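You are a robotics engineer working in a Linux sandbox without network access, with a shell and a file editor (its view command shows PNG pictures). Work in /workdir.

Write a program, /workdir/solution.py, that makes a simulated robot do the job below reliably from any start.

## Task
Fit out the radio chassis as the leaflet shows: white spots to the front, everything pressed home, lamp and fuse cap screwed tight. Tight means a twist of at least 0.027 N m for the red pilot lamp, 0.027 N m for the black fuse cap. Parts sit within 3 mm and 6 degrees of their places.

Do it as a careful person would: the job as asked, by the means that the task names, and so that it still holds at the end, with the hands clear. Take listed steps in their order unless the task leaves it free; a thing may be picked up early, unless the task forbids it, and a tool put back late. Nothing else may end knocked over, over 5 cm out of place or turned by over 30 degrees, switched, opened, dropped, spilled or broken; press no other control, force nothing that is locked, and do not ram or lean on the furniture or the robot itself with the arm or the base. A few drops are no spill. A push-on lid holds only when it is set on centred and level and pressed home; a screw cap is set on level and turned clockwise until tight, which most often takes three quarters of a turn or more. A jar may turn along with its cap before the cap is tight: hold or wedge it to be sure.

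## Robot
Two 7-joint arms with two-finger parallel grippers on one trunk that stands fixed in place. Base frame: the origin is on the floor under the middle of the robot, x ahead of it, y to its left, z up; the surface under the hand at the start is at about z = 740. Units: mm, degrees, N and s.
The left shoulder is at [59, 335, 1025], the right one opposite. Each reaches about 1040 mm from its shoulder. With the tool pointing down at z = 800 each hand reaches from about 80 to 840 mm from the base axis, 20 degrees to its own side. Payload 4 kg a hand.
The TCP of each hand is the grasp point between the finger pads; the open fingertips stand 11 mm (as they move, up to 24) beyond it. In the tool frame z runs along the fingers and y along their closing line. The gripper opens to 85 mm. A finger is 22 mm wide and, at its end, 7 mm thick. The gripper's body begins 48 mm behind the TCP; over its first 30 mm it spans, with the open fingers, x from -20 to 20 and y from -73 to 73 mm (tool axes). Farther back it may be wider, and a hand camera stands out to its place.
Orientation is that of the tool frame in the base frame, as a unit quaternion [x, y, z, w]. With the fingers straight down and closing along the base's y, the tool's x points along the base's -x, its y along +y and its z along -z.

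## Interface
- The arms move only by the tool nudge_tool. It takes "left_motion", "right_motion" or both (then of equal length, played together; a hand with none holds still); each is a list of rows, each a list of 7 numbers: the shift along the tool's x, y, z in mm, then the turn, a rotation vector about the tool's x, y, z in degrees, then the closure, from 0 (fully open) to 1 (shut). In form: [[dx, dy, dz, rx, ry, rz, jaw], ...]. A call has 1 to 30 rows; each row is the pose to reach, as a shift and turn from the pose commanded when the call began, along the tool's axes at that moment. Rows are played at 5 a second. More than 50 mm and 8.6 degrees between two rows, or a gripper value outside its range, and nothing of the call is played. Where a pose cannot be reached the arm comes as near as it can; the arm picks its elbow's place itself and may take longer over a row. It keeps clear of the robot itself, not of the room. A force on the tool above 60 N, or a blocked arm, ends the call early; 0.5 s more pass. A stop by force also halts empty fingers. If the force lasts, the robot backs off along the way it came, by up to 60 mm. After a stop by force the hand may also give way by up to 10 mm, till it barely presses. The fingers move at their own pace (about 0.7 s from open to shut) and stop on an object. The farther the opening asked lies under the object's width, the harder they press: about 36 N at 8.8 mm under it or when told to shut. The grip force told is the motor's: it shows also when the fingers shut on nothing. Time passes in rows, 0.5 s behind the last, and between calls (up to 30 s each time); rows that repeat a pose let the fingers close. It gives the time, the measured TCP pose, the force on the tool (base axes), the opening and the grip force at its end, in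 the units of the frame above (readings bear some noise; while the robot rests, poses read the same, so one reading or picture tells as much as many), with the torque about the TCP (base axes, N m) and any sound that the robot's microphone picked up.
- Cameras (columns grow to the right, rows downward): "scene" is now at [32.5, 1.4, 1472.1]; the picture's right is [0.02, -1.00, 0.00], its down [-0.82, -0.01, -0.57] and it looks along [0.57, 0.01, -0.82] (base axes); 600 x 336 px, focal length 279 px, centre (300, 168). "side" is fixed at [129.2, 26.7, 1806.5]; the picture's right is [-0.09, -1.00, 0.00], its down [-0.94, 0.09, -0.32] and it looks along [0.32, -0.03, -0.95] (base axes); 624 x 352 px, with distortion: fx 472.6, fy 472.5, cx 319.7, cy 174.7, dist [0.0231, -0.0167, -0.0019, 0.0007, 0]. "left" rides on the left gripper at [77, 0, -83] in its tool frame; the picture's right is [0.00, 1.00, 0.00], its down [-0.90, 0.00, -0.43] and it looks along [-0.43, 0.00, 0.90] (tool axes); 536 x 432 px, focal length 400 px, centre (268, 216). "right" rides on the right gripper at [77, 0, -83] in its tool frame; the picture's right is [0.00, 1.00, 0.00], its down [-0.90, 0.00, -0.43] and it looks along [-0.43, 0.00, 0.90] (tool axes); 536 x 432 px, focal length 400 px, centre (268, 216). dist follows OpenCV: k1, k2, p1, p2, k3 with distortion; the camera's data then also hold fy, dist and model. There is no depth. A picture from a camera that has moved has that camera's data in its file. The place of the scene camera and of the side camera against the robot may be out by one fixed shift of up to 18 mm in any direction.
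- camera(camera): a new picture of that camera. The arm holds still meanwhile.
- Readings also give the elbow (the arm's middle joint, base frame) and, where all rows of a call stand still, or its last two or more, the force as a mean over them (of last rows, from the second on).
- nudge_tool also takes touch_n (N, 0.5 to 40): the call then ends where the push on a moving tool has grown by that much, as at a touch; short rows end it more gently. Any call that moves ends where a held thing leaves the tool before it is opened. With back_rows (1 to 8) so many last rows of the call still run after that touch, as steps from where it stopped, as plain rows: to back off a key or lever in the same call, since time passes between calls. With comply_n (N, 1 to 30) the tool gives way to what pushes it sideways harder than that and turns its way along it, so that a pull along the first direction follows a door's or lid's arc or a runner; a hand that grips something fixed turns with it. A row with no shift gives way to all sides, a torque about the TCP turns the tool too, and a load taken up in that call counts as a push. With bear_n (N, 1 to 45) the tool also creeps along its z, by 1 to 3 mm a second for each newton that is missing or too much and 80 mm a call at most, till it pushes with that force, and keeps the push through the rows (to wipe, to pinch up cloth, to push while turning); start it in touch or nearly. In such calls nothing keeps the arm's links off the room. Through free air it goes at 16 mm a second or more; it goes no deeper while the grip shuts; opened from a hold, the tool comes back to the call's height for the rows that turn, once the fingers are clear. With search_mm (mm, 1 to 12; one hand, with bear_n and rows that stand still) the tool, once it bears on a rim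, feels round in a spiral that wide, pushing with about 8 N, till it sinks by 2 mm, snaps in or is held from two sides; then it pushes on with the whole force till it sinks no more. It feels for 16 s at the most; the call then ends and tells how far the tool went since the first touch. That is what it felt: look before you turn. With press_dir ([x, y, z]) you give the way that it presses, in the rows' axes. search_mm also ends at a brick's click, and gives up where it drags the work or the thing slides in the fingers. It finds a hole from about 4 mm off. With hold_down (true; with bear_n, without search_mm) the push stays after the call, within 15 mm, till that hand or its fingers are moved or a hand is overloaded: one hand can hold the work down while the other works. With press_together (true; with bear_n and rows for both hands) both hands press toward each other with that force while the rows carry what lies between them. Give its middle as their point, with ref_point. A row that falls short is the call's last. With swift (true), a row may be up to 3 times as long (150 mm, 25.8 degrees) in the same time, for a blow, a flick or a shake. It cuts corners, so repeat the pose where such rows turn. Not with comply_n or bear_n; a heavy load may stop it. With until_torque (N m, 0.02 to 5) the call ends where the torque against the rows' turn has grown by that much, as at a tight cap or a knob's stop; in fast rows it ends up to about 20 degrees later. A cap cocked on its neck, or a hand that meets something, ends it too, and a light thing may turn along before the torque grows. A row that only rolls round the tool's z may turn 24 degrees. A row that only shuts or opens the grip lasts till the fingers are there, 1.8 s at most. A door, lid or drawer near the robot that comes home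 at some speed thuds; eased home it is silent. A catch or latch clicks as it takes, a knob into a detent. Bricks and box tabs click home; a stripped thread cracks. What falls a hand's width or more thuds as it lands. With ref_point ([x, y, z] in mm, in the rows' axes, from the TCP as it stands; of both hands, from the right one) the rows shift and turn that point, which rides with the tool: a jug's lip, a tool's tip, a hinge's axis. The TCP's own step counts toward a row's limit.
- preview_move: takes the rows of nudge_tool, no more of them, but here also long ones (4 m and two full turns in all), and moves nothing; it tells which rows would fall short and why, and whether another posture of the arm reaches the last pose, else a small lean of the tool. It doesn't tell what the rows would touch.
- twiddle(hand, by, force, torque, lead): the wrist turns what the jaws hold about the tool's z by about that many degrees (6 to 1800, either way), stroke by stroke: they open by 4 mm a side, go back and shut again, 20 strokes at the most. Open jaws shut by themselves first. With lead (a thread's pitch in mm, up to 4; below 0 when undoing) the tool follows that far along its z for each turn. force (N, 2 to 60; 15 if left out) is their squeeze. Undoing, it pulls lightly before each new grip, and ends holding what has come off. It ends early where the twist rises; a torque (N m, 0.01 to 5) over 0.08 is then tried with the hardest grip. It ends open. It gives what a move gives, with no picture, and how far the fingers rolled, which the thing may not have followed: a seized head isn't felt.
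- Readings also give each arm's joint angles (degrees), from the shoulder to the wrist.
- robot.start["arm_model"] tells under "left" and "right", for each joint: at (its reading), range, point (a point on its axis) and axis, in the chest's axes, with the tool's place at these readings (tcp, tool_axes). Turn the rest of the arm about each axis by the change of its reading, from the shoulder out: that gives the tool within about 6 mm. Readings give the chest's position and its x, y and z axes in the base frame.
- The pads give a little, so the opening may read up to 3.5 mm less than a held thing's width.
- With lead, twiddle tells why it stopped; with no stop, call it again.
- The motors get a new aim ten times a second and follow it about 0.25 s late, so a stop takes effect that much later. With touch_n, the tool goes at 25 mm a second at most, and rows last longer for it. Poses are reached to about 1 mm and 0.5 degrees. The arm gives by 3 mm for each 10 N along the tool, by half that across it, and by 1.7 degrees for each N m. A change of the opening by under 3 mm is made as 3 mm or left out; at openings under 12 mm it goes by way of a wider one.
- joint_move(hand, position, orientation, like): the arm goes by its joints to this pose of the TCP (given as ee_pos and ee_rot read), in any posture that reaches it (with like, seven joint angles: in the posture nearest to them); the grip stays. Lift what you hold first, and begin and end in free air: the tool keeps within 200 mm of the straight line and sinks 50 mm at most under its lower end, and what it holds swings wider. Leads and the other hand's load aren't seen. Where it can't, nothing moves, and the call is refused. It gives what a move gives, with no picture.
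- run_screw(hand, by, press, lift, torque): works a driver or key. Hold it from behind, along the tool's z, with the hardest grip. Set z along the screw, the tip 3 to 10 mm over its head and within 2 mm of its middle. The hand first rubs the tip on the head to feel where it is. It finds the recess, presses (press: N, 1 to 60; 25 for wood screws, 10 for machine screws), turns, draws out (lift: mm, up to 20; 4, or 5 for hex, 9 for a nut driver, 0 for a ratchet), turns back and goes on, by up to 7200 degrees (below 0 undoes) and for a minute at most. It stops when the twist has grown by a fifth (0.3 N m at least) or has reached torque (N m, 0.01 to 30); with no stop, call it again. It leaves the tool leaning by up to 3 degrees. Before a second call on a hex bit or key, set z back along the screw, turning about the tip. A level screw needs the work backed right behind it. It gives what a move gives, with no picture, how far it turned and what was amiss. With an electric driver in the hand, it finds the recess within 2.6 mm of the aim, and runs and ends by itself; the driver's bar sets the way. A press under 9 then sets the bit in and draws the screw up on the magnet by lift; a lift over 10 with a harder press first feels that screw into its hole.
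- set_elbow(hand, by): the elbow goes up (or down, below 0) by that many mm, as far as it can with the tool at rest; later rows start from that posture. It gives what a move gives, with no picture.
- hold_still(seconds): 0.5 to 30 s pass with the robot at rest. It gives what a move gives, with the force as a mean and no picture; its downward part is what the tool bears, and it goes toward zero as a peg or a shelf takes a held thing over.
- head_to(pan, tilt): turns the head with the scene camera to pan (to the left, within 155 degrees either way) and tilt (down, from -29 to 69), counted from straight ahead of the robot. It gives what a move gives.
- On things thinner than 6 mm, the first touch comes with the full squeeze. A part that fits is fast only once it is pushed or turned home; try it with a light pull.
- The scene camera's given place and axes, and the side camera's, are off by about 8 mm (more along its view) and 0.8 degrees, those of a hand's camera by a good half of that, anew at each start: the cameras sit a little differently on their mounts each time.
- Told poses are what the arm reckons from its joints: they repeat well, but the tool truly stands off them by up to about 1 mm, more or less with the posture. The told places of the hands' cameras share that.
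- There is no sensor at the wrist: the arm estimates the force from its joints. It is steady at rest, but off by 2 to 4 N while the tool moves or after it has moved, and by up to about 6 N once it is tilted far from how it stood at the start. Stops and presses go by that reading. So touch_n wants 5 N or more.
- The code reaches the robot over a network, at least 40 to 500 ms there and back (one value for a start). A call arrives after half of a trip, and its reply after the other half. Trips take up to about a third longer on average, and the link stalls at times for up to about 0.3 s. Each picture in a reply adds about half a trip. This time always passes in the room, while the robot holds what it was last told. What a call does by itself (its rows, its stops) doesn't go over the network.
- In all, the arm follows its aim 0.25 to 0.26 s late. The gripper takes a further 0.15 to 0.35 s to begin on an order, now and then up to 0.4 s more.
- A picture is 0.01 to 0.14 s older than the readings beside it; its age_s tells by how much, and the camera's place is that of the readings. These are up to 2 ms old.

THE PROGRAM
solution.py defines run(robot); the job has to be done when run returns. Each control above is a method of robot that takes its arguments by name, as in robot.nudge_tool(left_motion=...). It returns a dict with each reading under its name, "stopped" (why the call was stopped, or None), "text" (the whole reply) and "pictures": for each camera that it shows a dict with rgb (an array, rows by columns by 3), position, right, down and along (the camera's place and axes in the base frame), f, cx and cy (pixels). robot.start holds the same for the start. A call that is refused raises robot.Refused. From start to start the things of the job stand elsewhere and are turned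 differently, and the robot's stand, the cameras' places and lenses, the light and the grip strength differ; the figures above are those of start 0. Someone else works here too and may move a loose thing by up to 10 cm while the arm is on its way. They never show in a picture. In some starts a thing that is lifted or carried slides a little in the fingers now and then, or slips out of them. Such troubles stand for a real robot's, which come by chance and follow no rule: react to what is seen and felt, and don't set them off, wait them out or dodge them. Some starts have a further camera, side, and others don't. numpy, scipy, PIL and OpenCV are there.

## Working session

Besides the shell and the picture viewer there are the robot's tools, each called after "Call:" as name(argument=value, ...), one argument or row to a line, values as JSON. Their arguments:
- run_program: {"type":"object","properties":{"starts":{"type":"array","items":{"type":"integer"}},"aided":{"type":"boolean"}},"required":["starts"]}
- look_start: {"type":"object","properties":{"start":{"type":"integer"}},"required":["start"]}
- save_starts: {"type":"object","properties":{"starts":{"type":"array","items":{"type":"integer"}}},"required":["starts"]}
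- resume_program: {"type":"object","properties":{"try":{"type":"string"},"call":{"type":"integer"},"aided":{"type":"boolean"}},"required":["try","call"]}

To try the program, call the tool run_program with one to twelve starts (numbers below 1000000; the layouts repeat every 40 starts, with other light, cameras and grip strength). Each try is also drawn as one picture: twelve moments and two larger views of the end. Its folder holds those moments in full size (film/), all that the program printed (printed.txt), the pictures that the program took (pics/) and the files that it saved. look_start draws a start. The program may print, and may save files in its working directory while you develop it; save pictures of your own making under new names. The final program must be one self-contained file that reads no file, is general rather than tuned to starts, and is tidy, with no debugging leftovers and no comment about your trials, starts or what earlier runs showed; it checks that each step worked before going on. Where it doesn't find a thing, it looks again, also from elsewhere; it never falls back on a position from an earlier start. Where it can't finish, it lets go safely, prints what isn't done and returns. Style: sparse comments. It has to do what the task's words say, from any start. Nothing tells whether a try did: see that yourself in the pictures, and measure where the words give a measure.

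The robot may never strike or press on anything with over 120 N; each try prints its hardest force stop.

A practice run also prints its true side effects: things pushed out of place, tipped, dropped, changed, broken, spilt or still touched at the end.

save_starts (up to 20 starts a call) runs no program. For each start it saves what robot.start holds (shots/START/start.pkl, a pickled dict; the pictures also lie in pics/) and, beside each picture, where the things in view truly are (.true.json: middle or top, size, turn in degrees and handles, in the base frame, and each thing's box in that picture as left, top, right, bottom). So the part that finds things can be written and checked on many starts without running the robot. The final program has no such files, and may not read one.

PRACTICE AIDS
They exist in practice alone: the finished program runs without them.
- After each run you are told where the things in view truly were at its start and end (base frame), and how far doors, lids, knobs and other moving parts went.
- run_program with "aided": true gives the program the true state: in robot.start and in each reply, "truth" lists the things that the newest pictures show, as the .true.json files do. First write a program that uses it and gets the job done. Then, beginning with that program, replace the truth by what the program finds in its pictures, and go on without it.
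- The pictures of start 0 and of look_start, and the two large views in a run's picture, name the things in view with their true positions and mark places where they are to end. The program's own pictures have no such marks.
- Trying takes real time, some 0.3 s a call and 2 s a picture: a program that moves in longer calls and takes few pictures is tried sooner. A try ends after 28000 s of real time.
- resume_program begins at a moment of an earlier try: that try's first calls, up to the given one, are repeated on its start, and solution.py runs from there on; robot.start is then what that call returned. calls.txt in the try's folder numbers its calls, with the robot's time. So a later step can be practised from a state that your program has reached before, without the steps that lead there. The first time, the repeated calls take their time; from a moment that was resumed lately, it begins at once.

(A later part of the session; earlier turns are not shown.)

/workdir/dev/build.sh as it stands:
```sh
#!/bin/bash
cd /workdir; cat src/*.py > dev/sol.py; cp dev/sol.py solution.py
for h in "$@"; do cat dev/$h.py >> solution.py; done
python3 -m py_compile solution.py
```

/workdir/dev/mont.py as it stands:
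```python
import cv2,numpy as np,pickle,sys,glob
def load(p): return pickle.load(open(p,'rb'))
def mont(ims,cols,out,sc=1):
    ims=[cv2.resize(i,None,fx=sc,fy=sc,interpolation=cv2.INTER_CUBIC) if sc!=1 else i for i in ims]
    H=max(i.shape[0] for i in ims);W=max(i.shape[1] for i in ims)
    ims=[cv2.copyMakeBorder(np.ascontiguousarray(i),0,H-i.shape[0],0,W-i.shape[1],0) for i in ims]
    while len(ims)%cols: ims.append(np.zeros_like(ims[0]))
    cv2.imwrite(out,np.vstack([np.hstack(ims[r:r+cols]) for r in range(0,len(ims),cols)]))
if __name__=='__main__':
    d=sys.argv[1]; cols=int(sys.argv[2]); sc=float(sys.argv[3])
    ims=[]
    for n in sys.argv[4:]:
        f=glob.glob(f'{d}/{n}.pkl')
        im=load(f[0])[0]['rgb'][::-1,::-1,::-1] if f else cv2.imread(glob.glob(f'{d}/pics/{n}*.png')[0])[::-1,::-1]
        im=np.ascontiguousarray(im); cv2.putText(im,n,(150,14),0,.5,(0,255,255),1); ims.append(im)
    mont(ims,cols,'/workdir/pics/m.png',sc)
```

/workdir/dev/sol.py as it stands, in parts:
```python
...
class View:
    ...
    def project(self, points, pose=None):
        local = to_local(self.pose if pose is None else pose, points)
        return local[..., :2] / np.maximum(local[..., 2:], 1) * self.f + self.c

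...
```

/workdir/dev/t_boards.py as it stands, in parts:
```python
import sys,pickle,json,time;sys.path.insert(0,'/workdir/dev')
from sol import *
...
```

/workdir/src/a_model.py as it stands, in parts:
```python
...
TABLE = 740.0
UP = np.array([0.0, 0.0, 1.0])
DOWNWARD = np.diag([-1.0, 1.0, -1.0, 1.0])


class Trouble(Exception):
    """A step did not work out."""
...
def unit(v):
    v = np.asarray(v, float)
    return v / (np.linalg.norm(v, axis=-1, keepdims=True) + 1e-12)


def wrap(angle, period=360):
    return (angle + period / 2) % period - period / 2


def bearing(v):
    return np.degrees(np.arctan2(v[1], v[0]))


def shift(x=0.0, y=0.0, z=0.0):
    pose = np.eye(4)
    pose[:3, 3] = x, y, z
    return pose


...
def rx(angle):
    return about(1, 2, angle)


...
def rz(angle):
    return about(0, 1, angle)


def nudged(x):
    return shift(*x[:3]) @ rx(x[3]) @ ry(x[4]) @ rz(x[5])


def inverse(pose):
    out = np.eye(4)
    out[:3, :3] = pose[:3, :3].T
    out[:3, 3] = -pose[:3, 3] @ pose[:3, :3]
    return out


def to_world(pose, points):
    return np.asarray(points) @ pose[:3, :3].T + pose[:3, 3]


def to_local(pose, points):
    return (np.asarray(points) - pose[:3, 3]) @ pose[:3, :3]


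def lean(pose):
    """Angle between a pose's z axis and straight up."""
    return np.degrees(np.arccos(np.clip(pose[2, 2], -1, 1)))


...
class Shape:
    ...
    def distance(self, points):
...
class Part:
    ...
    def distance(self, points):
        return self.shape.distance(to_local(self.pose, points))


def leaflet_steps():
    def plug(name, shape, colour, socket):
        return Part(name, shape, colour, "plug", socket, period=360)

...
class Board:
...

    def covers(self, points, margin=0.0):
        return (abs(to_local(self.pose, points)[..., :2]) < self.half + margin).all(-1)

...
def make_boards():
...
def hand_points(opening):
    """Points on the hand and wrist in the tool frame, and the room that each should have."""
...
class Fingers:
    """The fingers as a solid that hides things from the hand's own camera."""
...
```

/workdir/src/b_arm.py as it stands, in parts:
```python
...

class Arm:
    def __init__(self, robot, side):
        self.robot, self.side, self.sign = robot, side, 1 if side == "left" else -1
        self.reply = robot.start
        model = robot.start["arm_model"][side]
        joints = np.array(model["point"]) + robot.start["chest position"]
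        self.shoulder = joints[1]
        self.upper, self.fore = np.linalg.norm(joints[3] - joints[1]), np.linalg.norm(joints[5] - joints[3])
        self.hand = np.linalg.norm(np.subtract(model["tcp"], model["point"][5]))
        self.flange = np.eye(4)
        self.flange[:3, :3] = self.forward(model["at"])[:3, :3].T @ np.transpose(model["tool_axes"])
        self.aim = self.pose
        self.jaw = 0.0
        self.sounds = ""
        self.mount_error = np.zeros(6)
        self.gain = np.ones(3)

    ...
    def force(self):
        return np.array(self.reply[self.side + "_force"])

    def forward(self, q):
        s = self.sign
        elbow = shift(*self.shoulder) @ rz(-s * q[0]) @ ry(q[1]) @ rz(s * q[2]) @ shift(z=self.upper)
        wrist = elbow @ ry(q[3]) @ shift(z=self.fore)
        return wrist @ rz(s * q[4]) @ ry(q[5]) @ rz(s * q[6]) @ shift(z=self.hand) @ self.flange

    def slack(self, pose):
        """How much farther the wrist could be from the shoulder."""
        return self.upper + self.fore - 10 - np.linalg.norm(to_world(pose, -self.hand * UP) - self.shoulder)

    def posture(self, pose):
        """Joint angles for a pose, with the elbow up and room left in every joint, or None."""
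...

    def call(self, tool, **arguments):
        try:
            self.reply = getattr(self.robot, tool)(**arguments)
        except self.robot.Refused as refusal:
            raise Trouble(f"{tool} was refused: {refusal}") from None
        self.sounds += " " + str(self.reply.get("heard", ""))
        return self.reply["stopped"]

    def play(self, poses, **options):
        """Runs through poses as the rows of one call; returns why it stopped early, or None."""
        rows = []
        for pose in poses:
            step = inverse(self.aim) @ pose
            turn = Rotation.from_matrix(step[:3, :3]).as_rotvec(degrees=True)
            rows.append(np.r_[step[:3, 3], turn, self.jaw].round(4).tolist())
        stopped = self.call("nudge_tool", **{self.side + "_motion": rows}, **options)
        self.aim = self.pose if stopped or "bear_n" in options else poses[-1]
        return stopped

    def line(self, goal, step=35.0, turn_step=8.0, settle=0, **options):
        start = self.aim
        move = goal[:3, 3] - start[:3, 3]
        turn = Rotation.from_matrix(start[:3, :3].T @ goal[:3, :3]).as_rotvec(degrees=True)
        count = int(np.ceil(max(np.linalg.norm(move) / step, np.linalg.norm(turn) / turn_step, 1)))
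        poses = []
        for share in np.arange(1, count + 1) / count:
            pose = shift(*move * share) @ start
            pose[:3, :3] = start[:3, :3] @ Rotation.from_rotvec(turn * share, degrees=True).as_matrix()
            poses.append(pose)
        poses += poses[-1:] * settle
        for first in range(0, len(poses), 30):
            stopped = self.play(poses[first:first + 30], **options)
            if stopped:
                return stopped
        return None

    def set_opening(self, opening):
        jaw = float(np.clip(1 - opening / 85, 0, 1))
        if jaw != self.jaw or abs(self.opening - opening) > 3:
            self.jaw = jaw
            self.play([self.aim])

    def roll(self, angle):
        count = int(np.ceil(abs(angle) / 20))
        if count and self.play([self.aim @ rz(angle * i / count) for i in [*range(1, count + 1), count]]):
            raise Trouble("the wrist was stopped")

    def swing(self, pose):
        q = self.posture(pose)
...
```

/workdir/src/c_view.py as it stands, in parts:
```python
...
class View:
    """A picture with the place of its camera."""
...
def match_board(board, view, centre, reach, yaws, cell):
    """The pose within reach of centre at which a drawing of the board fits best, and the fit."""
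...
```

View /workdir/pics/m.png

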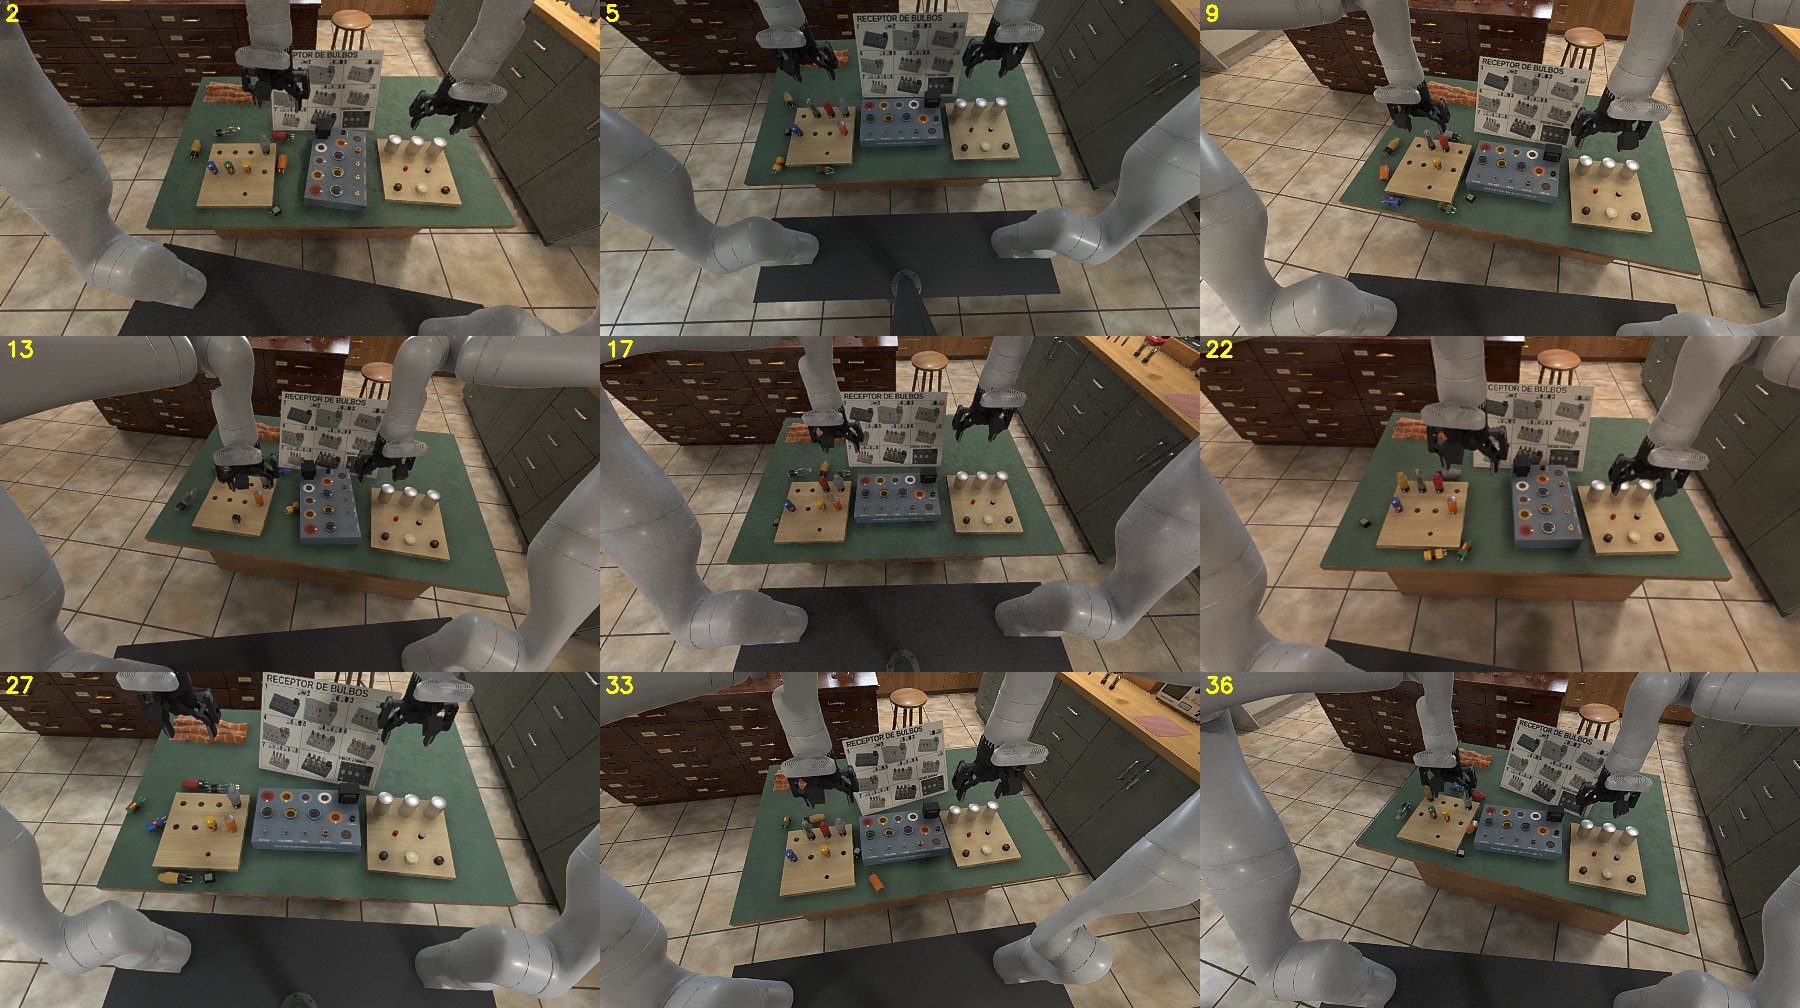

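```bash
cd /workdir && df -h . | tail -1 && python3 - <<'EOF'
import re
p='src/b_arm.py'; s=open(p).read()
a=s.index('    def play(self'); 
s=s[:a]+'''    def play(self, poses, **options):
        """Runs through the poses; returns why it stopped early, or None."""
        for first in range(0, len(poses), 21):
            steps = inverse(self.aim) @ np.array(poses[first:first + 21])
            turns = Rotation.from_matrix(steps[:, :3, :3]).as_rotvec(degrees=True)
            rows = np.c_[steps[:, :3, 3], turns, [self.jaw] * len(steps)].round(4).tolist()
            stopped = self.call("nudge_tool", **{self.side + "_motion": rows}, **options)
            self.aim = self.pose if stopped or "bear_n" in options else poses[first + len(rows) - 1]
            if stopped:
                return stopped
        return None

    def line(self, goal, step=35.0, **options):
        return self.play(between(self.aim, goal, step), **options)

    def set_opening(self, opening):
        jaw = float(np.clip(1 - opening / 85, 0, 1))
        if jaw != self.jaw or abs(self.opening - opening) > 3:
            self.jaw = jaw
            self.play([self.aim])

    def route(self, goal, height):
        """Poses that lead up to the height, across and down to the goal, within the joints' ranges."""
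        joints = np.linspace(self.joints, self.posture(goal), 16)
        turn = wrap(np.diff([tilt_and_spin(self.forward(q))[2] for q in joints])).sum()
        above = [shift(z=max(height - pose[2, 3], 0)) @ pose for pose in (self.aim, goal)]
        poses = between(self.aim, above[0]) + between(*above, turn=turn) + between(above[1], goal)
        for i, pose in enumerate(poses):
            inward = unit((self.shoulder - to_world(pose, -self.hand * UP))[:2])
            poses[i] = shift(*inward * max(-1.2 * self.slack(pose), 0)) @ pose
        return poses

    def swing(self, pose):
        stopped = self.call("joint_move", hand=self.side, like=self.posture(pose).tolist(),
                            position=pose[:3, 3].tolist(),
                            orientation=Rotation.from_matrix(pose[:3, :3]).as_quat().tolist())
        self.aim = self.pose if stopped else pose
        return stopped

    def is_at(self, pose):
        miss = inverse(pose) @ self.pose
        return np.linalg.norm(miss[:3, 3]) < 4 and np.trace(miss[:3, :3]) > 2.998
'''
s=s.replace('''class Arm:
''','''def tilt_and_spin(pose):
    """A tool's lean from straight down, as a level rotation vector, and its turn about the vertical."""
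    axis = np.cross(pose[:3, 2], UP)
    tilt = unit(axis) * (180 - lean(pose))
    return np.r_[tilt[:2], bearing((turned(-tilt) @ pose)[:3, 0])]


def tool_pose(position, angles):
    return shift(*position) @ turned([angles[0], angles[1], 0]) @ rz(angles[2]) @ rx(180)


def between(start, goal, step=40.0, turn=0.0):
    """Poses a row apart along a straight line; the spin goes the way that is nearest to turn."""
    first, move = tilt_and_spin(start), goal[:3, 3] - start[:3, 3]
    change = tilt_and_spin(goal) - first
    change[2] = turn + wrap(change[2] - turn)
    count = max(np.linalg.norm(move) / step, (np.linalg.norm(change) + 0.4 * np.linalg.norm(change[:2])) / 8.3)
    shares = np.linspace(0, 1, int(np.ceil(count - 1e-4)) + 1)[1:]
    return [tool_pose(start[:3, 3] + share * move, first + share * change) for share in shares]


class Arm:
''').replace("        self.sounds = \"\"\n","        self.sounds = \"\"\n        self.load = self.grasp = None\n")
open(p,'w').write(s)
p='src/a_model.py'; s=open(p).read()
s=s.replace('''def nudged(x):''','''def turned(vector):
    pose = np.eye(4)
    pose[:3, :3] = cv2.Rodrigues(np.radians(vector, dtype=float))[0]
    return pose


def nudged(x):''').replace("DOWNWARD = np.diag([-1.0, 1.0, -1.0, 1.0])\n","")
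open(p,'w').write(s)
EOF
cat > src/e_bench.py <<'EOF'


# ---------------------------------------------------------------- the bench

class Bench:
    """What is known of the things on the table."""

    def __init__(self):
        self.chassis, self.rack, self.tray = self.boards = make_boards()
        self.steps = leaflet_steps()
        self.parts = [part for step in self.steps for part in step]

    def solids(self, but=()):
        return [thing for thing in (*self.boards, *self.parts) if thing.pose is not None and thing not in but]

    def room(self, points, margins=0.0, but=()):
        """The least distance from the points to the table and the things on it, if under 25."""
        margins = np.broadcast_to(margins, len(points))
        least = min((points[:, 2] - TABLE - margins).min(), 25)
        for solid in self.solids(but):
            low, high = solid.bounds()
            near = ((points > low - 30) & (points < high + 30)).all(1)
            if near.any():
                least = min(least, (solid.distance(points[near]) - margins[near]).min())
        return least

    def hand_room(self, pose, opening, but=()):
        points, margins = hand_points(round(opening))
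        return self.room(to_world(pose, points), margins, but)
EOF
python3 - <<'EOF'
p='/workdir/src/a_model.py'; s=open(p).read()
s=s.replace('''        return self.shape.distance(to_local(self.pose, points))
''','''        return self.shape.distance(to_local(self.pose, points))

    def bounds(self):
        ends = to_world(self.pose, [0 * UP, self.shape.height * UP])
        return ends.min(0) - self.shape.radius, ends.max(0) + self.shape.radius
''').replace('''    def covers(self''','''    def bounds(self):
        corners = to_world(self.pose, [c for box in self.boxes for c in itertools.product(*zip(*box))])
        return corners.min(0), corners.max(0)

    def covers(self''')
open(p,'w').write(s)
EOF
cat > src/g_scout.py <<'EOF'


# ---------------------------------------------------------------- getting about and looking

class Scout:
    """Moves the hands through free air and keeps the bench up to date from their cameras."""

    def __init__(self, robot):
        self.robot, self.bench = robot, Bench()
        self.left, self.right = self.arms = Arm(robot, "left"), Arm(robot, "right")
        self.active = None

    def travel(self, arm, goal):
        if arm.posture(goal) is None:
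            raise Trouble("a pose is out of reach")

        def room(pose):
            least = self.bench.hand_room(pose, arm.opening, [arm.load])
            if arm.load:
                body = arm.load.shape.hull
                least = min(least, self.bench.room(to_world(pose @ inverse(arm.grasp), body), but=[arm.load]))
            return least

        wanted = min(room(arm.aim) - 1, room(goal) - 1, 22)
        for extra in (0, 25, 50, 80, 120, 170):
            poses = arm.route(goal, max(arm.aim[2, 3], goal[2, 3]) + extra)
            if all(room(pose) >= wanted for pose in poses):
                break
        stopped = arm.play(poses)
        if not arm.is_at(goal):
            stopped = arm.swing(goal)
        if not arm.is_at(goal):
            raise Trouble(f"the {arm.side} arm fell short: {stopped}")

    def park(self, arm):
        self.travel(arm, tool_pose((280, 520 * arm.sign, 1020), (0, 0, 90 * arm.sign)))

    def use(self, arm):
        if arm is not self.active:
            self.park(self.right if arm is self.left else self.left)
            self.active = arm

    def viewpoint(self, arm, point, azimuth, seen_at):
        """A tool pose that has the point at seen_at in its frame and the camera toward the azimuth."""
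        axis = unit(np.cross(UP, arm.shoulder - point))
        for tilt, back in itertools.product((0, 8, 16, 24, 32, 42, -12, -24), (0, 40)):
            pose = tool_pose(point, (*axis[:2] * tilt, azimuth)) @ shift(*np.negative(seen_at) - back * UP)
            if arm.slack(pose) > 10 and arm.posture(pose) is not None and self.bench.hand_room(pose, 85) > 20:
                return pose
        return None

    def picture(self, arm):
        arm.call("camera", camera=arm.side)
        return View(arm.reply["pictures"][arm.side], arm.mount_error, arm.gain, Fingers(arm.pose, arm.opening))

    def look_round(self, arm, point, seen_at, count):
        """Views from all sides, taken in one sweep of the wrist."""
        self.use(arm)
        arm.set_opening(85)
        sweeps = []
        for first in np.arange(0, 360 / count, 15):
            poses = [self.viewpoint(arm, point, first + i * 360 / count, seen_at) for i in range(count)]
            sweep = sorted(((arm.posture(pose)[6], pose) for pose in poses if pose is not None), key=lambda s: s[0])
            sweeps += [sweep, sweep[::-1]] if sweep else []
        views = []
        for _, pose in min(sweeps, key=lambda s: abs(s[0][0] - arm.joints[6]) - 360 * len(s), default=[]):
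            self.travel(arm, pose)
            views.append(self.picture(arm))
        return views
EOF
cat > dev/log.py <<'EOF'


# ---- dev hook: logging
import pickle as _pk, time as _tm
_LOG = {"pics": [], "t0": _tm.time()}
_call = Arm.call
def _logged(self, tool, **kw):
    t = self.reply.get("clock", 0)
    try:
        st = _call(self, tool, **kw)
    except Trouble as e:
        _note(f"REFUSED {e}"); raise
    r = self.reply
    rows = kw.get(self.side + "_motion", [])
    opts = {k: v for k, v in kw.items() if not k.endswith("_motion") and k not in ("like", "position", "orientation", "hand", "press_dir")}
    _LOG["n"] = _LOG.get("n", 0) + 1
    extra = ""
    if tool == "camera":
        pic = dict(r["pictures"][kw["camera"]]); pic["rgb"] = cv2.imencode(".png", np.asarray(pic["rgb"]))[1]
        rec = dict(pic=pic, cam=kw["camera"], pose=self.pose, opening=self.opening, truth=r.get("truth"), mount=self.mount_error, gain=self.gain,
                   load=self.load.name if self.load else None, grasp=self.grasp, call=_LOG["n"], state=_state())
        extra = f" PIC{len(_LOG['pics'])}"
        _pk.dump(rec, open(f"p{len(_LOG['pics']):03d}.pkl", "wb")); _LOG["pics"].append(0)
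    _note(f"#{_LOG['n']} t={r['clock']:.0f} {self.side[0]} {tool[:5]} n={len(rows)} {opts or ''} p={self.pose[:3,3].round(1)} a={tilt_and_spin(self.pose).round(1)} w={self.opening:.1f} F={self.force.round(0)} q={self.joints.round(0)} {r.get('heard') or ''} {str(st or '')[:110]}{extra}")
    return st
Arm.call = _logged
def _note(text):
    with open("log.txt", "a") as f: f.write(text + "\n")
def _state():
    b = _LOG.get("bench")
    return {t.name: t.pose for t in b.solids()} if b else {}
_binit = Bench.__init__
def _b(self):
    _binit(self); _LOG["bench"] = self
Bench.__init__ = _b
np.set_printoptions(suppress=True, linewidth=250)
EOF
cat > dev/collect.py <<'EOF'


def run(robot):
    s = Scout(robot); b = s.bench
    scene = View(robot.start["pictures"]["scene"])
    b.chassis.pose, sc = match_board(b.chassis, scene, (560, 0), 350, range(0, 360, 5), 6)
    c = b.chassis.pose[:3, 3]
    b.rack.pose, _ = match_board(b.tray, scene, c + [0, 330, 0], 230, range(0, 90, 5), 6)
    b.tray.pose, _ = match_board(b.tray, scene, c - [0, 330, 0], 230, range(0, 90, 5), 6)
    s.park(s.left); s.park(s.right)
    s.left.call("camera", camera="scene")
    for arm, board in ((s.left, b.rack), (s.right, b.tray)):
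        s.look_round(arm, c, (0, 0, 150), 4)
        s.look_round(arm, c, (-50, 0, 250), 2)
        s.look_round(arm, board.pose[:3, 3], (0, 0, 290), 6 if arm is s.left else 3)
        if arm is s.left:
            s.look_round(arm, board.pose[:3, 3], (-110, 0, 200), 4)
    print("real", round(_tm.time() - _LOG["t0"]), "sim", arm.reply["clock"])
EOF
dev/build.sh log collect
```

```text
/dev/vda        252G  1.7G   80G   3% /
```

Call:
run_program(
  starts=[53,62],
  aided=true,
)

```text
start 53: the program crashed; ended at 13 s after 4 calls; force stops 0; side effects: none; picture: runs/010_start53/film.png
truly, at the start (base frame, mm): radio chassis middle [577.0, -162.0, 793.0], turned -4.0 degrees; black fuse cap middle [468.0, -476.0, 762.0], turned -105.0 degrees; red pilot lamp middle [489.0, -399.0, 764.0], turned -105.0 degrees; tuning knob middle [402.0, -416.0, 768.0], turned -105.0 degrees; small radio knob middle [422.0, -339.0, 768.0], turned -105.0 degrees; small radio knob middle [381.0, -494.0, 768.0], turned -105.0 degrees; black crystal holder middle [530.0, 169.0, 768.0], turned -104.0 degrees; orange capacitor middle [602.0, 89.0, 782.0], turned -104.0 degrees; green plug-in coil middle [806.0, 264.0, 754.0], turned -3.0 degrees; yellow plug-in coil middle [573.0, -28.0, 754.0], turned -146.0 degrees; blue plug-in coil middle [772.0, -2.0, 754.0], turned 167.0 degrees; screening can middle [587.0, -383.0, 791.0], turned -105.0 degrees; screening can middle [566.0, -461.0, 791.0], turned -105.0 degrees; screening can middle [545.0, -538.0, 791.0], turned -105.0 degrees; red radio valve middle [806.0, 137.0, 756.0], turned 146.0 degrees; gold radio valve middle [733.0, 241.0, 793.0], turned -104.0 degrees
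truly, at the end (base frame, mm): radio chassis middle [577.0, -162.0, 793.0], turned -4.0 degrees; black fuse cap middle [468.0, -476.0, 762.0], turned -105.0 degrees; red pilot lamp middle [489.0, -399.0, 764.0], turned -105.0 degrees; tuning knob middle [402.0, -416.0, 768.0], turned -105.0 degrees; small radio knob middle [422.0, -339.0, 768.0], turned -105.0 degrees; small radio knob middle [381.0, -494.0, 768.0], turned -105.0 degrees; black crystal holder middle [530.0, 169.0, 768.0], turned -104.0 degrees; orange capacitor middle [602.0, 89.0, 782.0], turned -104.0 degrees; green plug-in coil middle [806.0, 264.0, 754.0], turned -3.0 degrees; yellow plug-in coil middle [573.0, -28.0, 754.0], turned -146.0 degrees; blue plug-in coil middle [772.0, -2.0, 754.0], turned 167.0 degrees; screening can middle [587.0, -383.0, 791.0], turned -105.0 degrees; screening can middle [566.0, -461.0, 791.0], turned -105.0 degrees; screening can middle [545.0, -538.0, 791.0], turned -105.0 degrees; red radio valve middle [806.0, 137.0, 756.0], turned 146.0 degrees; gold radio valve middle [733.0, 241.0, 793.0], turned -104.0 degrees
Traceback (most recent call last):
  File "solution.py", line 798, in run
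    s.left.call("camera", camera="scene")
    ~~~~~~~~~~~^^^^^^^^^^^^^^^^^^^^^^^^^^
  File "solution.py", line 771, in _logged
    rec = dict(pic=pic, cam=kw["camera"], pose=self.pose, opening=self.opening, truth=r.get("truth"), mount=self.mount_error, gain=self.gain,
                                               ^^^^^^^^^
  File "solution.py", line 380, in pose
    pose = shift(*self.reply[self.side + "_ee_pos"])
                  ~~~~~~~~~~^^^^^^^^^^^^^^^^^^^^^^^
KeyError: 'left_ee_pos'

start 62: the program crashed; ended at 17 s after 5 calls; force stops 0; side effects: none; picture: runs/010_start62/film.png
truly, at the start (base frame, mm): radio chassis middle [654.0, -38.0, 793.0], turned 9.0 degrees; black fuse cap middle [645.0, -346.0, 762.0], turned -80.0 degrees; red pilot lamp middle [631.0, -267.0, 764.0], turned -80.0 degrees; tuning knob middle [559.0, -320.0, 768.0], turned -80.0 degrees; small radio knob middle [545.0, -242.0, 768.0], turned -80.0 degrees; small radio knob middle [573.0, -399.0, 768.0], turned -80.0 degrees; black crystal holder middle [504.0, 529.0, 750.0], turned -28.0 degrees; orange capacitor middle [583.0, 251.0, 782.0], turned -83.0 degrees; green plug-in coil middle [444.0, 183.0, 754.0], turned -103.0 degrees; yellow plug-in coil middle [422.0, 265.0, 754.0], turned 20.0 degrees; blue plug-in coil middle [562.0, 430.0, 778.0], turned -83.0 degrees; screening can middle [713.0, -213.0, 791.0], turned -80.0 degrees; screening can middle [727.0, -291.0, 791.0], turned -80.0 degrees; screening can middle [740.0, -370.0, 791.0], turned -80.0 degrees; red radio valve middle [665.0, 321.0, 793.0], turned -83.0 degrees; gold radio valve middle [652.0, 440.0, 793.0], turned -83.0 degrees
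truly, at the end (base frame, mm): radio chassis middle [654.0, -38.0, 793.0], turned 9.0 degrees; black fuse cap middle [645.0, -346.0, 762.0], turned -80.0 degrees; red pilot lamp middle [631.0, -267.0, 764.0], turned -80.0 degrees; tuning knob middle [559.0, -320.0, 768.0], turned -80.0 degrees; small radio knob middle [545.0, -242.0, 768.0], turned -80.0 degrees; small radio knob middle [573.0, -399.0, 768.0], turned -80.0 degrees; black crystal holder middle [504.0, 529.0, 750.0], turned -28.0 degrees; orange capacitor middle [583.0, 251.0, 782.0], turned -83.0 degrees; green plug-in coil middle [444.0, 183.0, 754.0], turned -103.0 degrees; yellow plug-in coil middle [422.0, 265.0, 754.0], turned 20.0 degrees; blue plug-in coil middle [562.0, 430.0, 778.0], turned -83.0 degrees; screening can middle [713.0, -213.0, 791.0], turned -80.0 degrees; screening can middle [727.0, -291.0, 791.0], turned -80.0 degrees; screening can middle [740.0, -370.0, 791.0], turned -80.0 degrees; red radio valve middle [665.0, 321.0, 793.0], turned -83.0 degrees; gold radio valve middle [652.0, 440.0, 793.0], turned -83.0 degrees
Traceback (most recent call last):
  File "solution.py", line 798, in run
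    s.left.call("camera", camera="scene")
    ~~~~~~~~~~~^^^^^^^^^^^^^^^^^^^^^^^^^^
  File "solution.py", line 771, in _logged
    rec = dict(pic=pic, cam=kw["camera"], pose=self.pose, opening=self.opening, truth=r.get("truth"), mount=self.mount_error, gain=self.gain,
                                               ^^^^^^^^^
  File "solution.py", line 380, in pose
    pose = shift(*self.reply[self.side + "_ee_pos"])
                  ~~~~~~~~~~^^^^^^^^^^^^^^^^^^^^^^^
KeyError: 'left_ee_pos'
```

```bash
cd /workdir; ls runs; cut -c1-210 runs/010*/log.txt | head -70
```

```text
004_start0
005_start0
006_start0
007_start0
008_start0
009_start0
010_start53
010_start62
#1 t=6 l nudge n=21  p=[ 379.1  357.2 1020. ] a=[  0.1  -0.2 -16.1] w=85.3 F=[-0. -0.  1.] q=[ -6.   4.  -0. 108.   0.  68.  21.]  
#2 t=9 l nudge n=13  p=[ 279.4  520.1 1020.2] a=[-0.3 -0.  90.4] w=85.3 F=[-0. -0.  2.] q=[-23.  -1.  18. 112.   0.  69. -49.]  
#3 t=12 r nudge n=12  p=[ 279.2 -520.  1020. ] a=[  0.2  -0.3 -89.9] w=85.3 F=[0. 0. 1.] q=[ 19.  -3.  59. 113.   3.  68. -51.]  
#1 t=5 l nudge n=21  p=[ 367.7  386.2 1022.1] a=[-0.1 -0.1 -8. ] w=85.1 F=[-1. -1.  0.] q=[-12.   3.  -1. 108.  -0.  69.  19.]  
#2 t=8 l nudge n=13  p=[ 279.6  519.8 1020.3] a=[ 0.  -0.2 90.3] w=85.1 F=[-1. -1.  2.] q=[-27.  -1.  14. 112.   0.  68. -49.]  
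#3 t=13 r nudge n=21  p=[ 327.9 -405.8 1093.2] a=[ 0.2 -0.2  7.9] w=85.1 F=[0. 0. 1.] q=[-62.  -5. -40. 101.  -4.  82.  30.]  
#4 t=17 r nudge n=14  p=[ 280.6 -519.9 1019.6] a=[  0.2  -0.  -90.2] w=85.1 F=[-0. -0.  1.] q=[-71.   1. -30. 111.   0.  68. -49.]  
```

```bash
cd /workdir && python3 - <<'EOF'
p='src/g_scout.py'; s=open(p).read()
s=s.replace('''        self.travel(arm, tool_pose((280, 520 * arm.sign, 1020), (0, 0, 90 * arm.sign)))
''','''        poses = [tool_pose((380, 620 * arm.sign, 1010), (0, 0, tilt_and_spin(arm.aim)[2] + turn))
                 for turn in (0, 60, -60, 120, -120)]
        self.travel(arm, min((p for p in poses if arm.posture(p) is not None), key=arm.effort))
''')
s=s.replace('''        arm.call("camera", camera=arm.side)
        return View(arm.reply["pictures"][arm.side], arm.mount_error''','''        picture = self.robot.camera(camera=arm.side)["pictures"][arm.side]
        return View(picture, arm.mount_error''')
open(p,'w').write(s)
p='src/b_arm.py'; s=open(p).read()
s=s.replace('''    def call(self''','''    def effort(self, pose):
        return abs(self.posture(pose)[6] - self.joints[6])

    def call(self''')
open(p,'w').write(s)
EOF
cat > dev/log.py <<'EOF'


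# ---- dev hook: logging
import pickle as _pk, time as _tm
_LOG = {"pics": 0, "t0": _tm.time(), "n": 0, "arms": {}}
np.set_printoptions(suppress=True, linewidth=250)
def _note(*text):
    with open("log.txt", "a") as f: print(*text, file=f)
class _Spy:
    def __init__(self, robot):
        self._r = robot; self.start = robot.start; self.Refused = robot.Refused
    def __getattr__(self, tool):
        def go(**kw):
            _LOG["n"] += 1
            try:
                r = getattr(self._r, tool)(**kw)
            except self._r.Refused as e:
                _note(f"#{_LOG['n']} REFUSED {tool} {e}"); raise
            if tool == "camera":
                cam = kw["camera"]; arm = _LOG["arms"].get(cam); b = _LOG.get("bench")
                pic = dict(r["pictures"][cam]); pic["rgb"] = cv2.imencode(".png", np.asarray(pic["rgb"]))[1]
                rec = dict(pic=pic, cam=cam, truth=r.get("truth"), call=_LOG["n"], state={t.name: t.pose for t in b.solids()} if b else {},
                           fitted=[p.name for p in b.parts if p.fitted] if b else [])
                if arm: rec.update(pose=arm.pose, opening=arm.opening, mount=arm.mount_error, gain=arm.gain, load=arm.load and arm.load.name, grasp=arm.grasp)
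                _pk.dump(rec, open(f"p{_LOG['pics']:03d}.pkl", "wb"))
                _note(f"#{_LOG['n']} PIC{_LOG['pics']} {cam}"); _LOG["pics"] += 1
                if r.get("truth"): _LOG["truth"] = r["truth"]
                return r
            side = kw.get("hand") or ("left" if "left_motion" in kw else "right")
            if side + "_ee_pos" not in r:
                _note(f"#{_LOG['n']} {tool} {r.get('text')}"); return r
            opts = {k: v for k, v in kw.items() if not k.endswith("_motion") and k not in ("like", "position", "orientation", "hand", "press_dir", "ref_point")}
            pose = shift(*r[side + "_ee_pos"]); pose[:3, :3] = Rotation.from_quat(r[side + "_ee_rot"]).as_matrix()
            f = lambda v, d=0: ",".join(f"{x:.{d}f}" for x in v)
            _LOG["clock"] = r["clock"]
            _note(f"#{_LOG['n']} t={r['clock']:.0f} {side[0]} {tool[:5]}{len(kw.get(side + '_motion', []))} {opts or ''} p={f(pose[:3,3],1)} a={f(tilt_and_spin(pose))} w={r[side+'_grip_width']:.1f} F={f(r[side+'_force'])} q={f(r[side+'_joint angles'])} {r.get('heard') or ''} {str(r['stopped'] or '')[:150]}")
            return r
        return go
_ainit, _binit = Arm.__init__, Bench.__init__
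def _a(self, robot, side):
    _ainit(self, robot, side); _LOG["arms"][side] = self
def _b(self):
    _binit(self); _LOG["bench"] = self
Arm.__init__, Bench.__init__ = _a, _b
_run = run
def run(robot):
    try:
        _run(_Spy(robot))
    finally:
        print("real", round(_tm.time() - _LOG["t0"]), "cpu", round(_tm.process_time()), "pics", _LOG["pics"])
EOF
sed -i 's/s.left.call("camera", camera="scene")/robot.camera(camera="scene")/; /print("real"/d' dev/collect.py; dev/build.sh collect log
```

```text
(no output)
```

Call:
run_program(
  starts=[53,62],
  aided=true,
)

```text
start 53: the program ran to its end; ended at 120 s after 57 calls; force stops 0; side effects: none; picture: runs/011_start53/film.png
truly, at the start (base frame, mm): radio chassis middle [577.0, -162.0, 793.0], turned -4.0 degrees; black fuse cap middle [468.0, -476.0, 762.0], turned -105.0 degrees; red pilot lamp middle [489.0, -399.0, 764.0], turned -105.0 degrees; tuning knob middle [402.0, -416.0, 768.0], turned -105.0 degrees; small radio knob middle [422.0, -339.0, 768.0], turned -105.0 degrees; small radio knob middle [381.0, -494.0, 768.0], turned -105.0 degrees; black crystal holder middle [530.0, 169.0, 768.0], turned -104.0 degrees; orange capacitor middle [602.0, 89.0, 782.0], turned -104.0 degrees; green plug-in coil middle [806.0, 264.0, 754.0], turned -3.0 degrees; yellow plug-in coil middle [573.0, -28.0, 754.0], turned -146.0 degrees; blue plug-in coil middle [772.0, -2.0, 754.0], turned 167.0 degrees; screening can middle [587.0, -383.0, 791.0], turned -105.0 degrees; screening can middle [566.0, -461.0, 791.0], turned -105.0 degrees; screening can middle [545.0, -538.0, 791.0], turned -105.0 degrees; red radio valve middle [806.0, 137.0, 756.0], turned 146.0 degrees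; gold radio valve middle [733.0, 241.0, 793.0], turned -104.0 degrees
truly, at the end (base frame, mm): radio chassis middle [577.0, -162.0, 793.0], turned -4.0 degrees; black fuse cap middle [468.0, -476.0, 762.0], turned -105.0 degrees; red pilot lamp middle [489.0, -399.0, 764.0], turned -105.0 degrees; tuning knob middle [402.0, -416.0, 768.0], turned -105.0 degrees; small radio knob middle [422.0, -339.0, 768.0], turned -105.0 degrees; small radio knob middle [381.0, -494.0, 768.0], turned -105.0 degrees; black crystal holder middle [530.0, 169.0, 768.0], turned -104.0 degrees; orange capacitor middle [602.0, 89.0, 782.0], turned -104.0 degrees; green plug-in coil middle [806.0, 264.0, 754.0], turned -3.0 degrees; yellow plug-in coil middle [573.0, -28.0, 754.0], turned -146.0 degrees; blue plug-in coil middle [772.0, -2.0, 754.0], turned 167.0 degrees; screening can middle [587.0, -383.0, 791.0], turned -105.0 degrees; screening can middle [566.0, -461.0, 791.0], turned -105.0 degrees; screening can middle [545.0, -538.0, 791.0], turned -105.0 degrees; red radio valve middle [806.0, 137.0, 756.0], turned 146.0 degrees; gold radio valve middle [733.0, 241.0, 793.0], turned -104.0 degrees
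real 120 cpu 2 pics 26

start 62: the program ran to its end; ended at 90 s after 56 calls; force stops 0; side effects: none; picture: runs/011_start62/film.png
truly, at the start (base frame, mm): radio chassis middle [654.0, -38.0, 793.0], turned 9.0 degrees; black fuse cap middle [645.0, -346.0, 762.0], turned -80.0 degrees; red pilot lamp middle [631.0, -267.0, 764.0], turned -80.0 degrees; tuning knob middle [559.0, -320.0, 768.0], turned -80.0 degrees; small radio knob middle [545.0, -242.0, 768.0], turned -80.0 degrees; small radio knob middle [573.0, -399.0, 768.0], turned -80.0 degrees; black crystal holder middle [504.0, 529.0, 750.0], turned -28.0 degrees; orange capacitor middle [583.0, 251.0, 782.0], turned -83.0 degrees; green plug-in coil middle [444.0, 183.0, 754.0], turned -103.0 degrees; yellow plug-in coil middle [422.0, 265.0, 754.0], turned 20.0 degrees; blue plug-in coil middle [562.0, 430.0, 778.0], turned -83.0 degrees; screening can middle [713.0, -213.0, 791.0], turned -80.0 degrees; screening can middle [727.0, -291.0, 791.0], turned -80.0 degrees; screening can middle [740.0, -370.0, 791.0], turned -80.0 degrees; red radio valve middle [665.0, 321.0, 793.0], turned -83.0 degrees; gold radio valve middle [652.0, 440.0, 793.0], turned -83.0 degrees
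truly, at the end (base frame, mm): radio chassis middle [654.0, -38.0, 793.0], turned 9.0 degrees; black fuse cap middle [645.0, -346.0, 762.0], turned -80.0 degrees; red pilot lamp middle [631.0, -267.0, 764.0], turned -80.0 degrees; tuning knob middle [559.0, -320.0, 768.0], turned -80.0 degrees; small radio knob middle [545.0, -242.0, 768.0], turned -80.0 degrees; small radio knob middle [573.0, -399.0, 768.0], turned -80.0 degrees; black crystal holder middle [504.0, 529.0, 750.0], turned -28.0 degrees; orange capacitor middle [583.0, 251.0, 782.0], turned -83.0 degrees; green plug-in coil middle [444.0, 183.0, 754.0], turned -103.0 degrees; yellow plug-in coil middle [422.0, 265.0, 754.0], turned 20.0 degrees; blue plug-in coil middle [562.0, 430.0, 778.0], turned -83.0 degrees; screening can middle [713.0, -213.0, 791.0], turned -80.0 degrees; screening can middle [727.0, -291.0, 791.0], turned -80.0 degrees; screening can middle [740.0, -370.0, 791.0], turned -80.0 degrees; red radio valve middle [665.0, 321.0, 793.0], turned -83.0 degrees; gold radio valve middle [652.0, 440.0, 793.0], turned -83.0 degrees
real 99 cpu 2 pics 26
```

```bash
cd /workdir; grep -v PIC runs/011_start53/log.txt | cut -c1-210 | head -70
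```

```text
#1 t=4 l nudge15  p=379.9,620.4,1009.7 a=-0,-0,-120 w=85.3 F=-1,1,1 q=-50,19,-11,90,3,71,159  
#2 t=7 r nudge8  p=380.0,-620.2,1009.2 a=0,-0,180 w=85.3 F=0,-0,2 q=-0,28,64,92,-26,76,-112  
#4 t=13 l nudge21  p=568.2,-126.5,976.2 a=-5,-6,150 w=85.3 F=0,-2,0 q=31,54,-36,40,30,83,156  
#5 t=15 l nudge1  p=568.7,-126.3,942.4 a=-6,-6,150 w=85.3 F=-1,0,2 q=30,55,-35,45,30,78,155  
#7 t=19 l nudge11  p=568.1,-126.9,943.1 a=-5,-6,-120 w=85.3 F=0,0,1 q=35,53,-19,45,16,76,71  
#9 t=23 l nudge11  p=568.4,-126.0,942.1 a=-6,-6,-30 w=85.3 F=-1,1,2 q=41,51,-2,46,2,75,-13  
#11 t=27 l nudge11  p=567.9,-127.0,943.4 a=-5,-6,60 w=85.3 F=-0,0,1 q=47,51,15,46,-13,76,-96  
#13 t=30 l nudge5  p=583.2,-74.1,1040.1 a=-6,-6,60 w=85.3 F=-0,-1,1 q=42,46,15,38,-12,88,-93  
#15 t=36 l nudge21  p=514.4,-131.3,1041.4 a=-10,-12,-105 w=85.3 F=-1,-1,-1 q=39,38,-15,57,12,71,52  
#16 t=37 l nudge3  p=507.4,-137.0,1037.2 a=-11,-12,-120 w=85.3 F=-3,-0,0 q=38,38,-18,58,14,70,66  
#18 t=41 l nudge10  p=611.8,200.5,1048.7 a=-0,0,-150 w=85.3 F=0,0,1 q=2,39,-25,53,15,91,128  
#20 t=44 l nudge8  p=611.7,200.5,1049.1 a=0,0,-90 w=85.3 F=-0,0,1 q=8,38,-12,53,8,90,72  
#22 t=48 l nudge8  p=611.8,200.3,1049.1 a=-0,0,-30 w=85.3 F=0,1,0 q=13,37,-0,53,-0,90,17  
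#24 t=51 l nudge8  p=612.0,200.4,1049.0 a=-0,0,30 w=85.3 F=-0,0,1 q=18,37,12,54,-8,90,-38  
#26 t=55 l nudge8  p=611.9,200.4,1048.5 a=-0,0,90 w=85.3 F=0,2,2 q=24,38,25,54,-15,91,-94  
#28 t=58 l nudge8  p=611.2,200.9,1048.2 a=-0,-0,150 w=85.3 F=0,1,1 q=30,39,39,55,-24,92,-149  
#30 t=61 l nudge6  p=533.4,278.5,959.0 a=-0,0,135 w=85.3 F=-1,0,2 q=30,30,37,89,-19,68,-124  
#32 t=65 l nudge11  p=689.6,277.9,958.7 a=0,-0,45 w=85.3 F=-1,1,1 q=10,49,14,47,-10,85,-45  
#34 t=69 l nudge11  p=689.4,122.8,958.5 a=0,0,-45 w=85.3 F=0,0,1 q=18,56,-3,33,3,91,26  
#36 t=73 l nudge11  p=533.7,122.9,959.2 a=0,-0,-135 w=85.3 F=-1,0,1 q=9,35,-25,78,15,70,100  
#38 t=78 l nudge16  p=379.1,620.5,1009.3 a=0,0,-75 w=85.3 F=-0,1,2 q=-44,19,-2,91,1,70,117  
#39 t=82 r nudge16  p=584.2,-140.4,944.4 a=0,-0,-90 w=85.3 F=1,0,1 q=39,41,36,72,-24,74,-93  
#41 t=86 r nudge11  p=584.0,-140.1,944.1 a=0,-0,0 w=85.3 F=2,1,1 q=27,38,14,71,-9,72,-13  
#43 t=90 r nudge11  p=583.6,-140.8,943.3 a=-0,-0,90 w=85.3 F=1,-0,1 q=16,38,-8,71,5,71,67  
#45 t=94 r nudge11  p=583.9,-140.4,944.1 a=0,-0,-180 w=85.3 F=1,0,2 q=4,42,-30,70,20,73,146  
#47 t=97 r nudge5  p=535.4,-127.3,1043.8 a=0,0,165 w=85.3 F=1,2,0 q=7,32,-29,67,15,84,131  
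#49 t=103 r nudge21  p=628.3,-152.5,1043.7 a=0,0,-7 w=85.3 F=1,1,2 q=21,42,10,46,-7,93,-21  
#50 t=105 r nudge1  p=632.3,-153.9,1043.4 a=-0,0,-15 w=85.3 F=1,0,0 q=21,43,12,44,-8,94,-28  
#52 t=109 r nudge9  p=475.1,-415.5,1048.6 a=0,0,-75 w=85.3 F=0,-1,1 q=9,17,28,87,-8,78,-55  
#54 t=114 r nudge15  p=473.9,-416.4,1048.7 a=0,-0,45 w=85.3 F=2,1,3 q=-7,16,6,87,-2,77,59  
#56 t=119 r nudge15  p=474.1,-416.3,1048.8 a=0,-0,165 w=85.3 F=-0,0,1 q=-21,17,-12,87,3,77,174  
```

```bash
cd /workdir && cat > dev/lib.py <<'EOF'
import sys,pickle,glob,time,json,os
sys.path.insert(0,'/workdir/dev')
from sol import *
from mont import mont
np.set_printoptions(suppress=True,linewidth=220,precision=2)
def rec(run,i):
    d=glob.glob(f'/workdir/runs/{run}*')[0] if not os.path.isdir(run) else run
    r=pickle.load(open(f'{d}/p{i:03d}.pkl','rb')); r['pic']['rgb']=cv2.imdecode(r['pic']['rgb'],1); return r
def view(r,mount=None,gain=None):
    if r['cam'] in('scene','side'): return View(r['pic'])
    return View(r['pic'],r['mount'] if mount is None else mount,r['gain'] if gain is None else gain,Fingers(r['pose'],r['opening']))
def img(v,label='',pts=(),sc=1,raw=True):
    im=np.clip((v.raw if raw else v.rgb)[...,::-1],0,255).astype(np.uint8)
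    im=cv2.resize(im,None,fx=sc,fy=sc,interpolation=cv2.INTER_CUBIC)
    for P,c in pts:
        for u in (v.project(P)+.5)*sc-.5:
            x,y=np.round(u).astype(int)
            if 0<=x<im.shape[1] and 0<=y<im.shape[0]: im[y,x]=c
    im=np.ascontiguousarray(im[::-1,::-1]) if v.fingers else im
    cv2.putText(im,str(label),(150,14),0,.5,(0,255,255),1); return im
if __name__=='__main__':
    mont([img(view(rec(sys.argv[1],int(i))),i) for i in sys.argv[4:]],int(sys.argv[2]),'/workdir/pics/m.png',float(sys.argv[3]))
EOF
python3 dev/lib.py 011_start53 4 0.9 1 3 7 8 9 10 11 12 13 14 15 16
```

```text
(no output)
```

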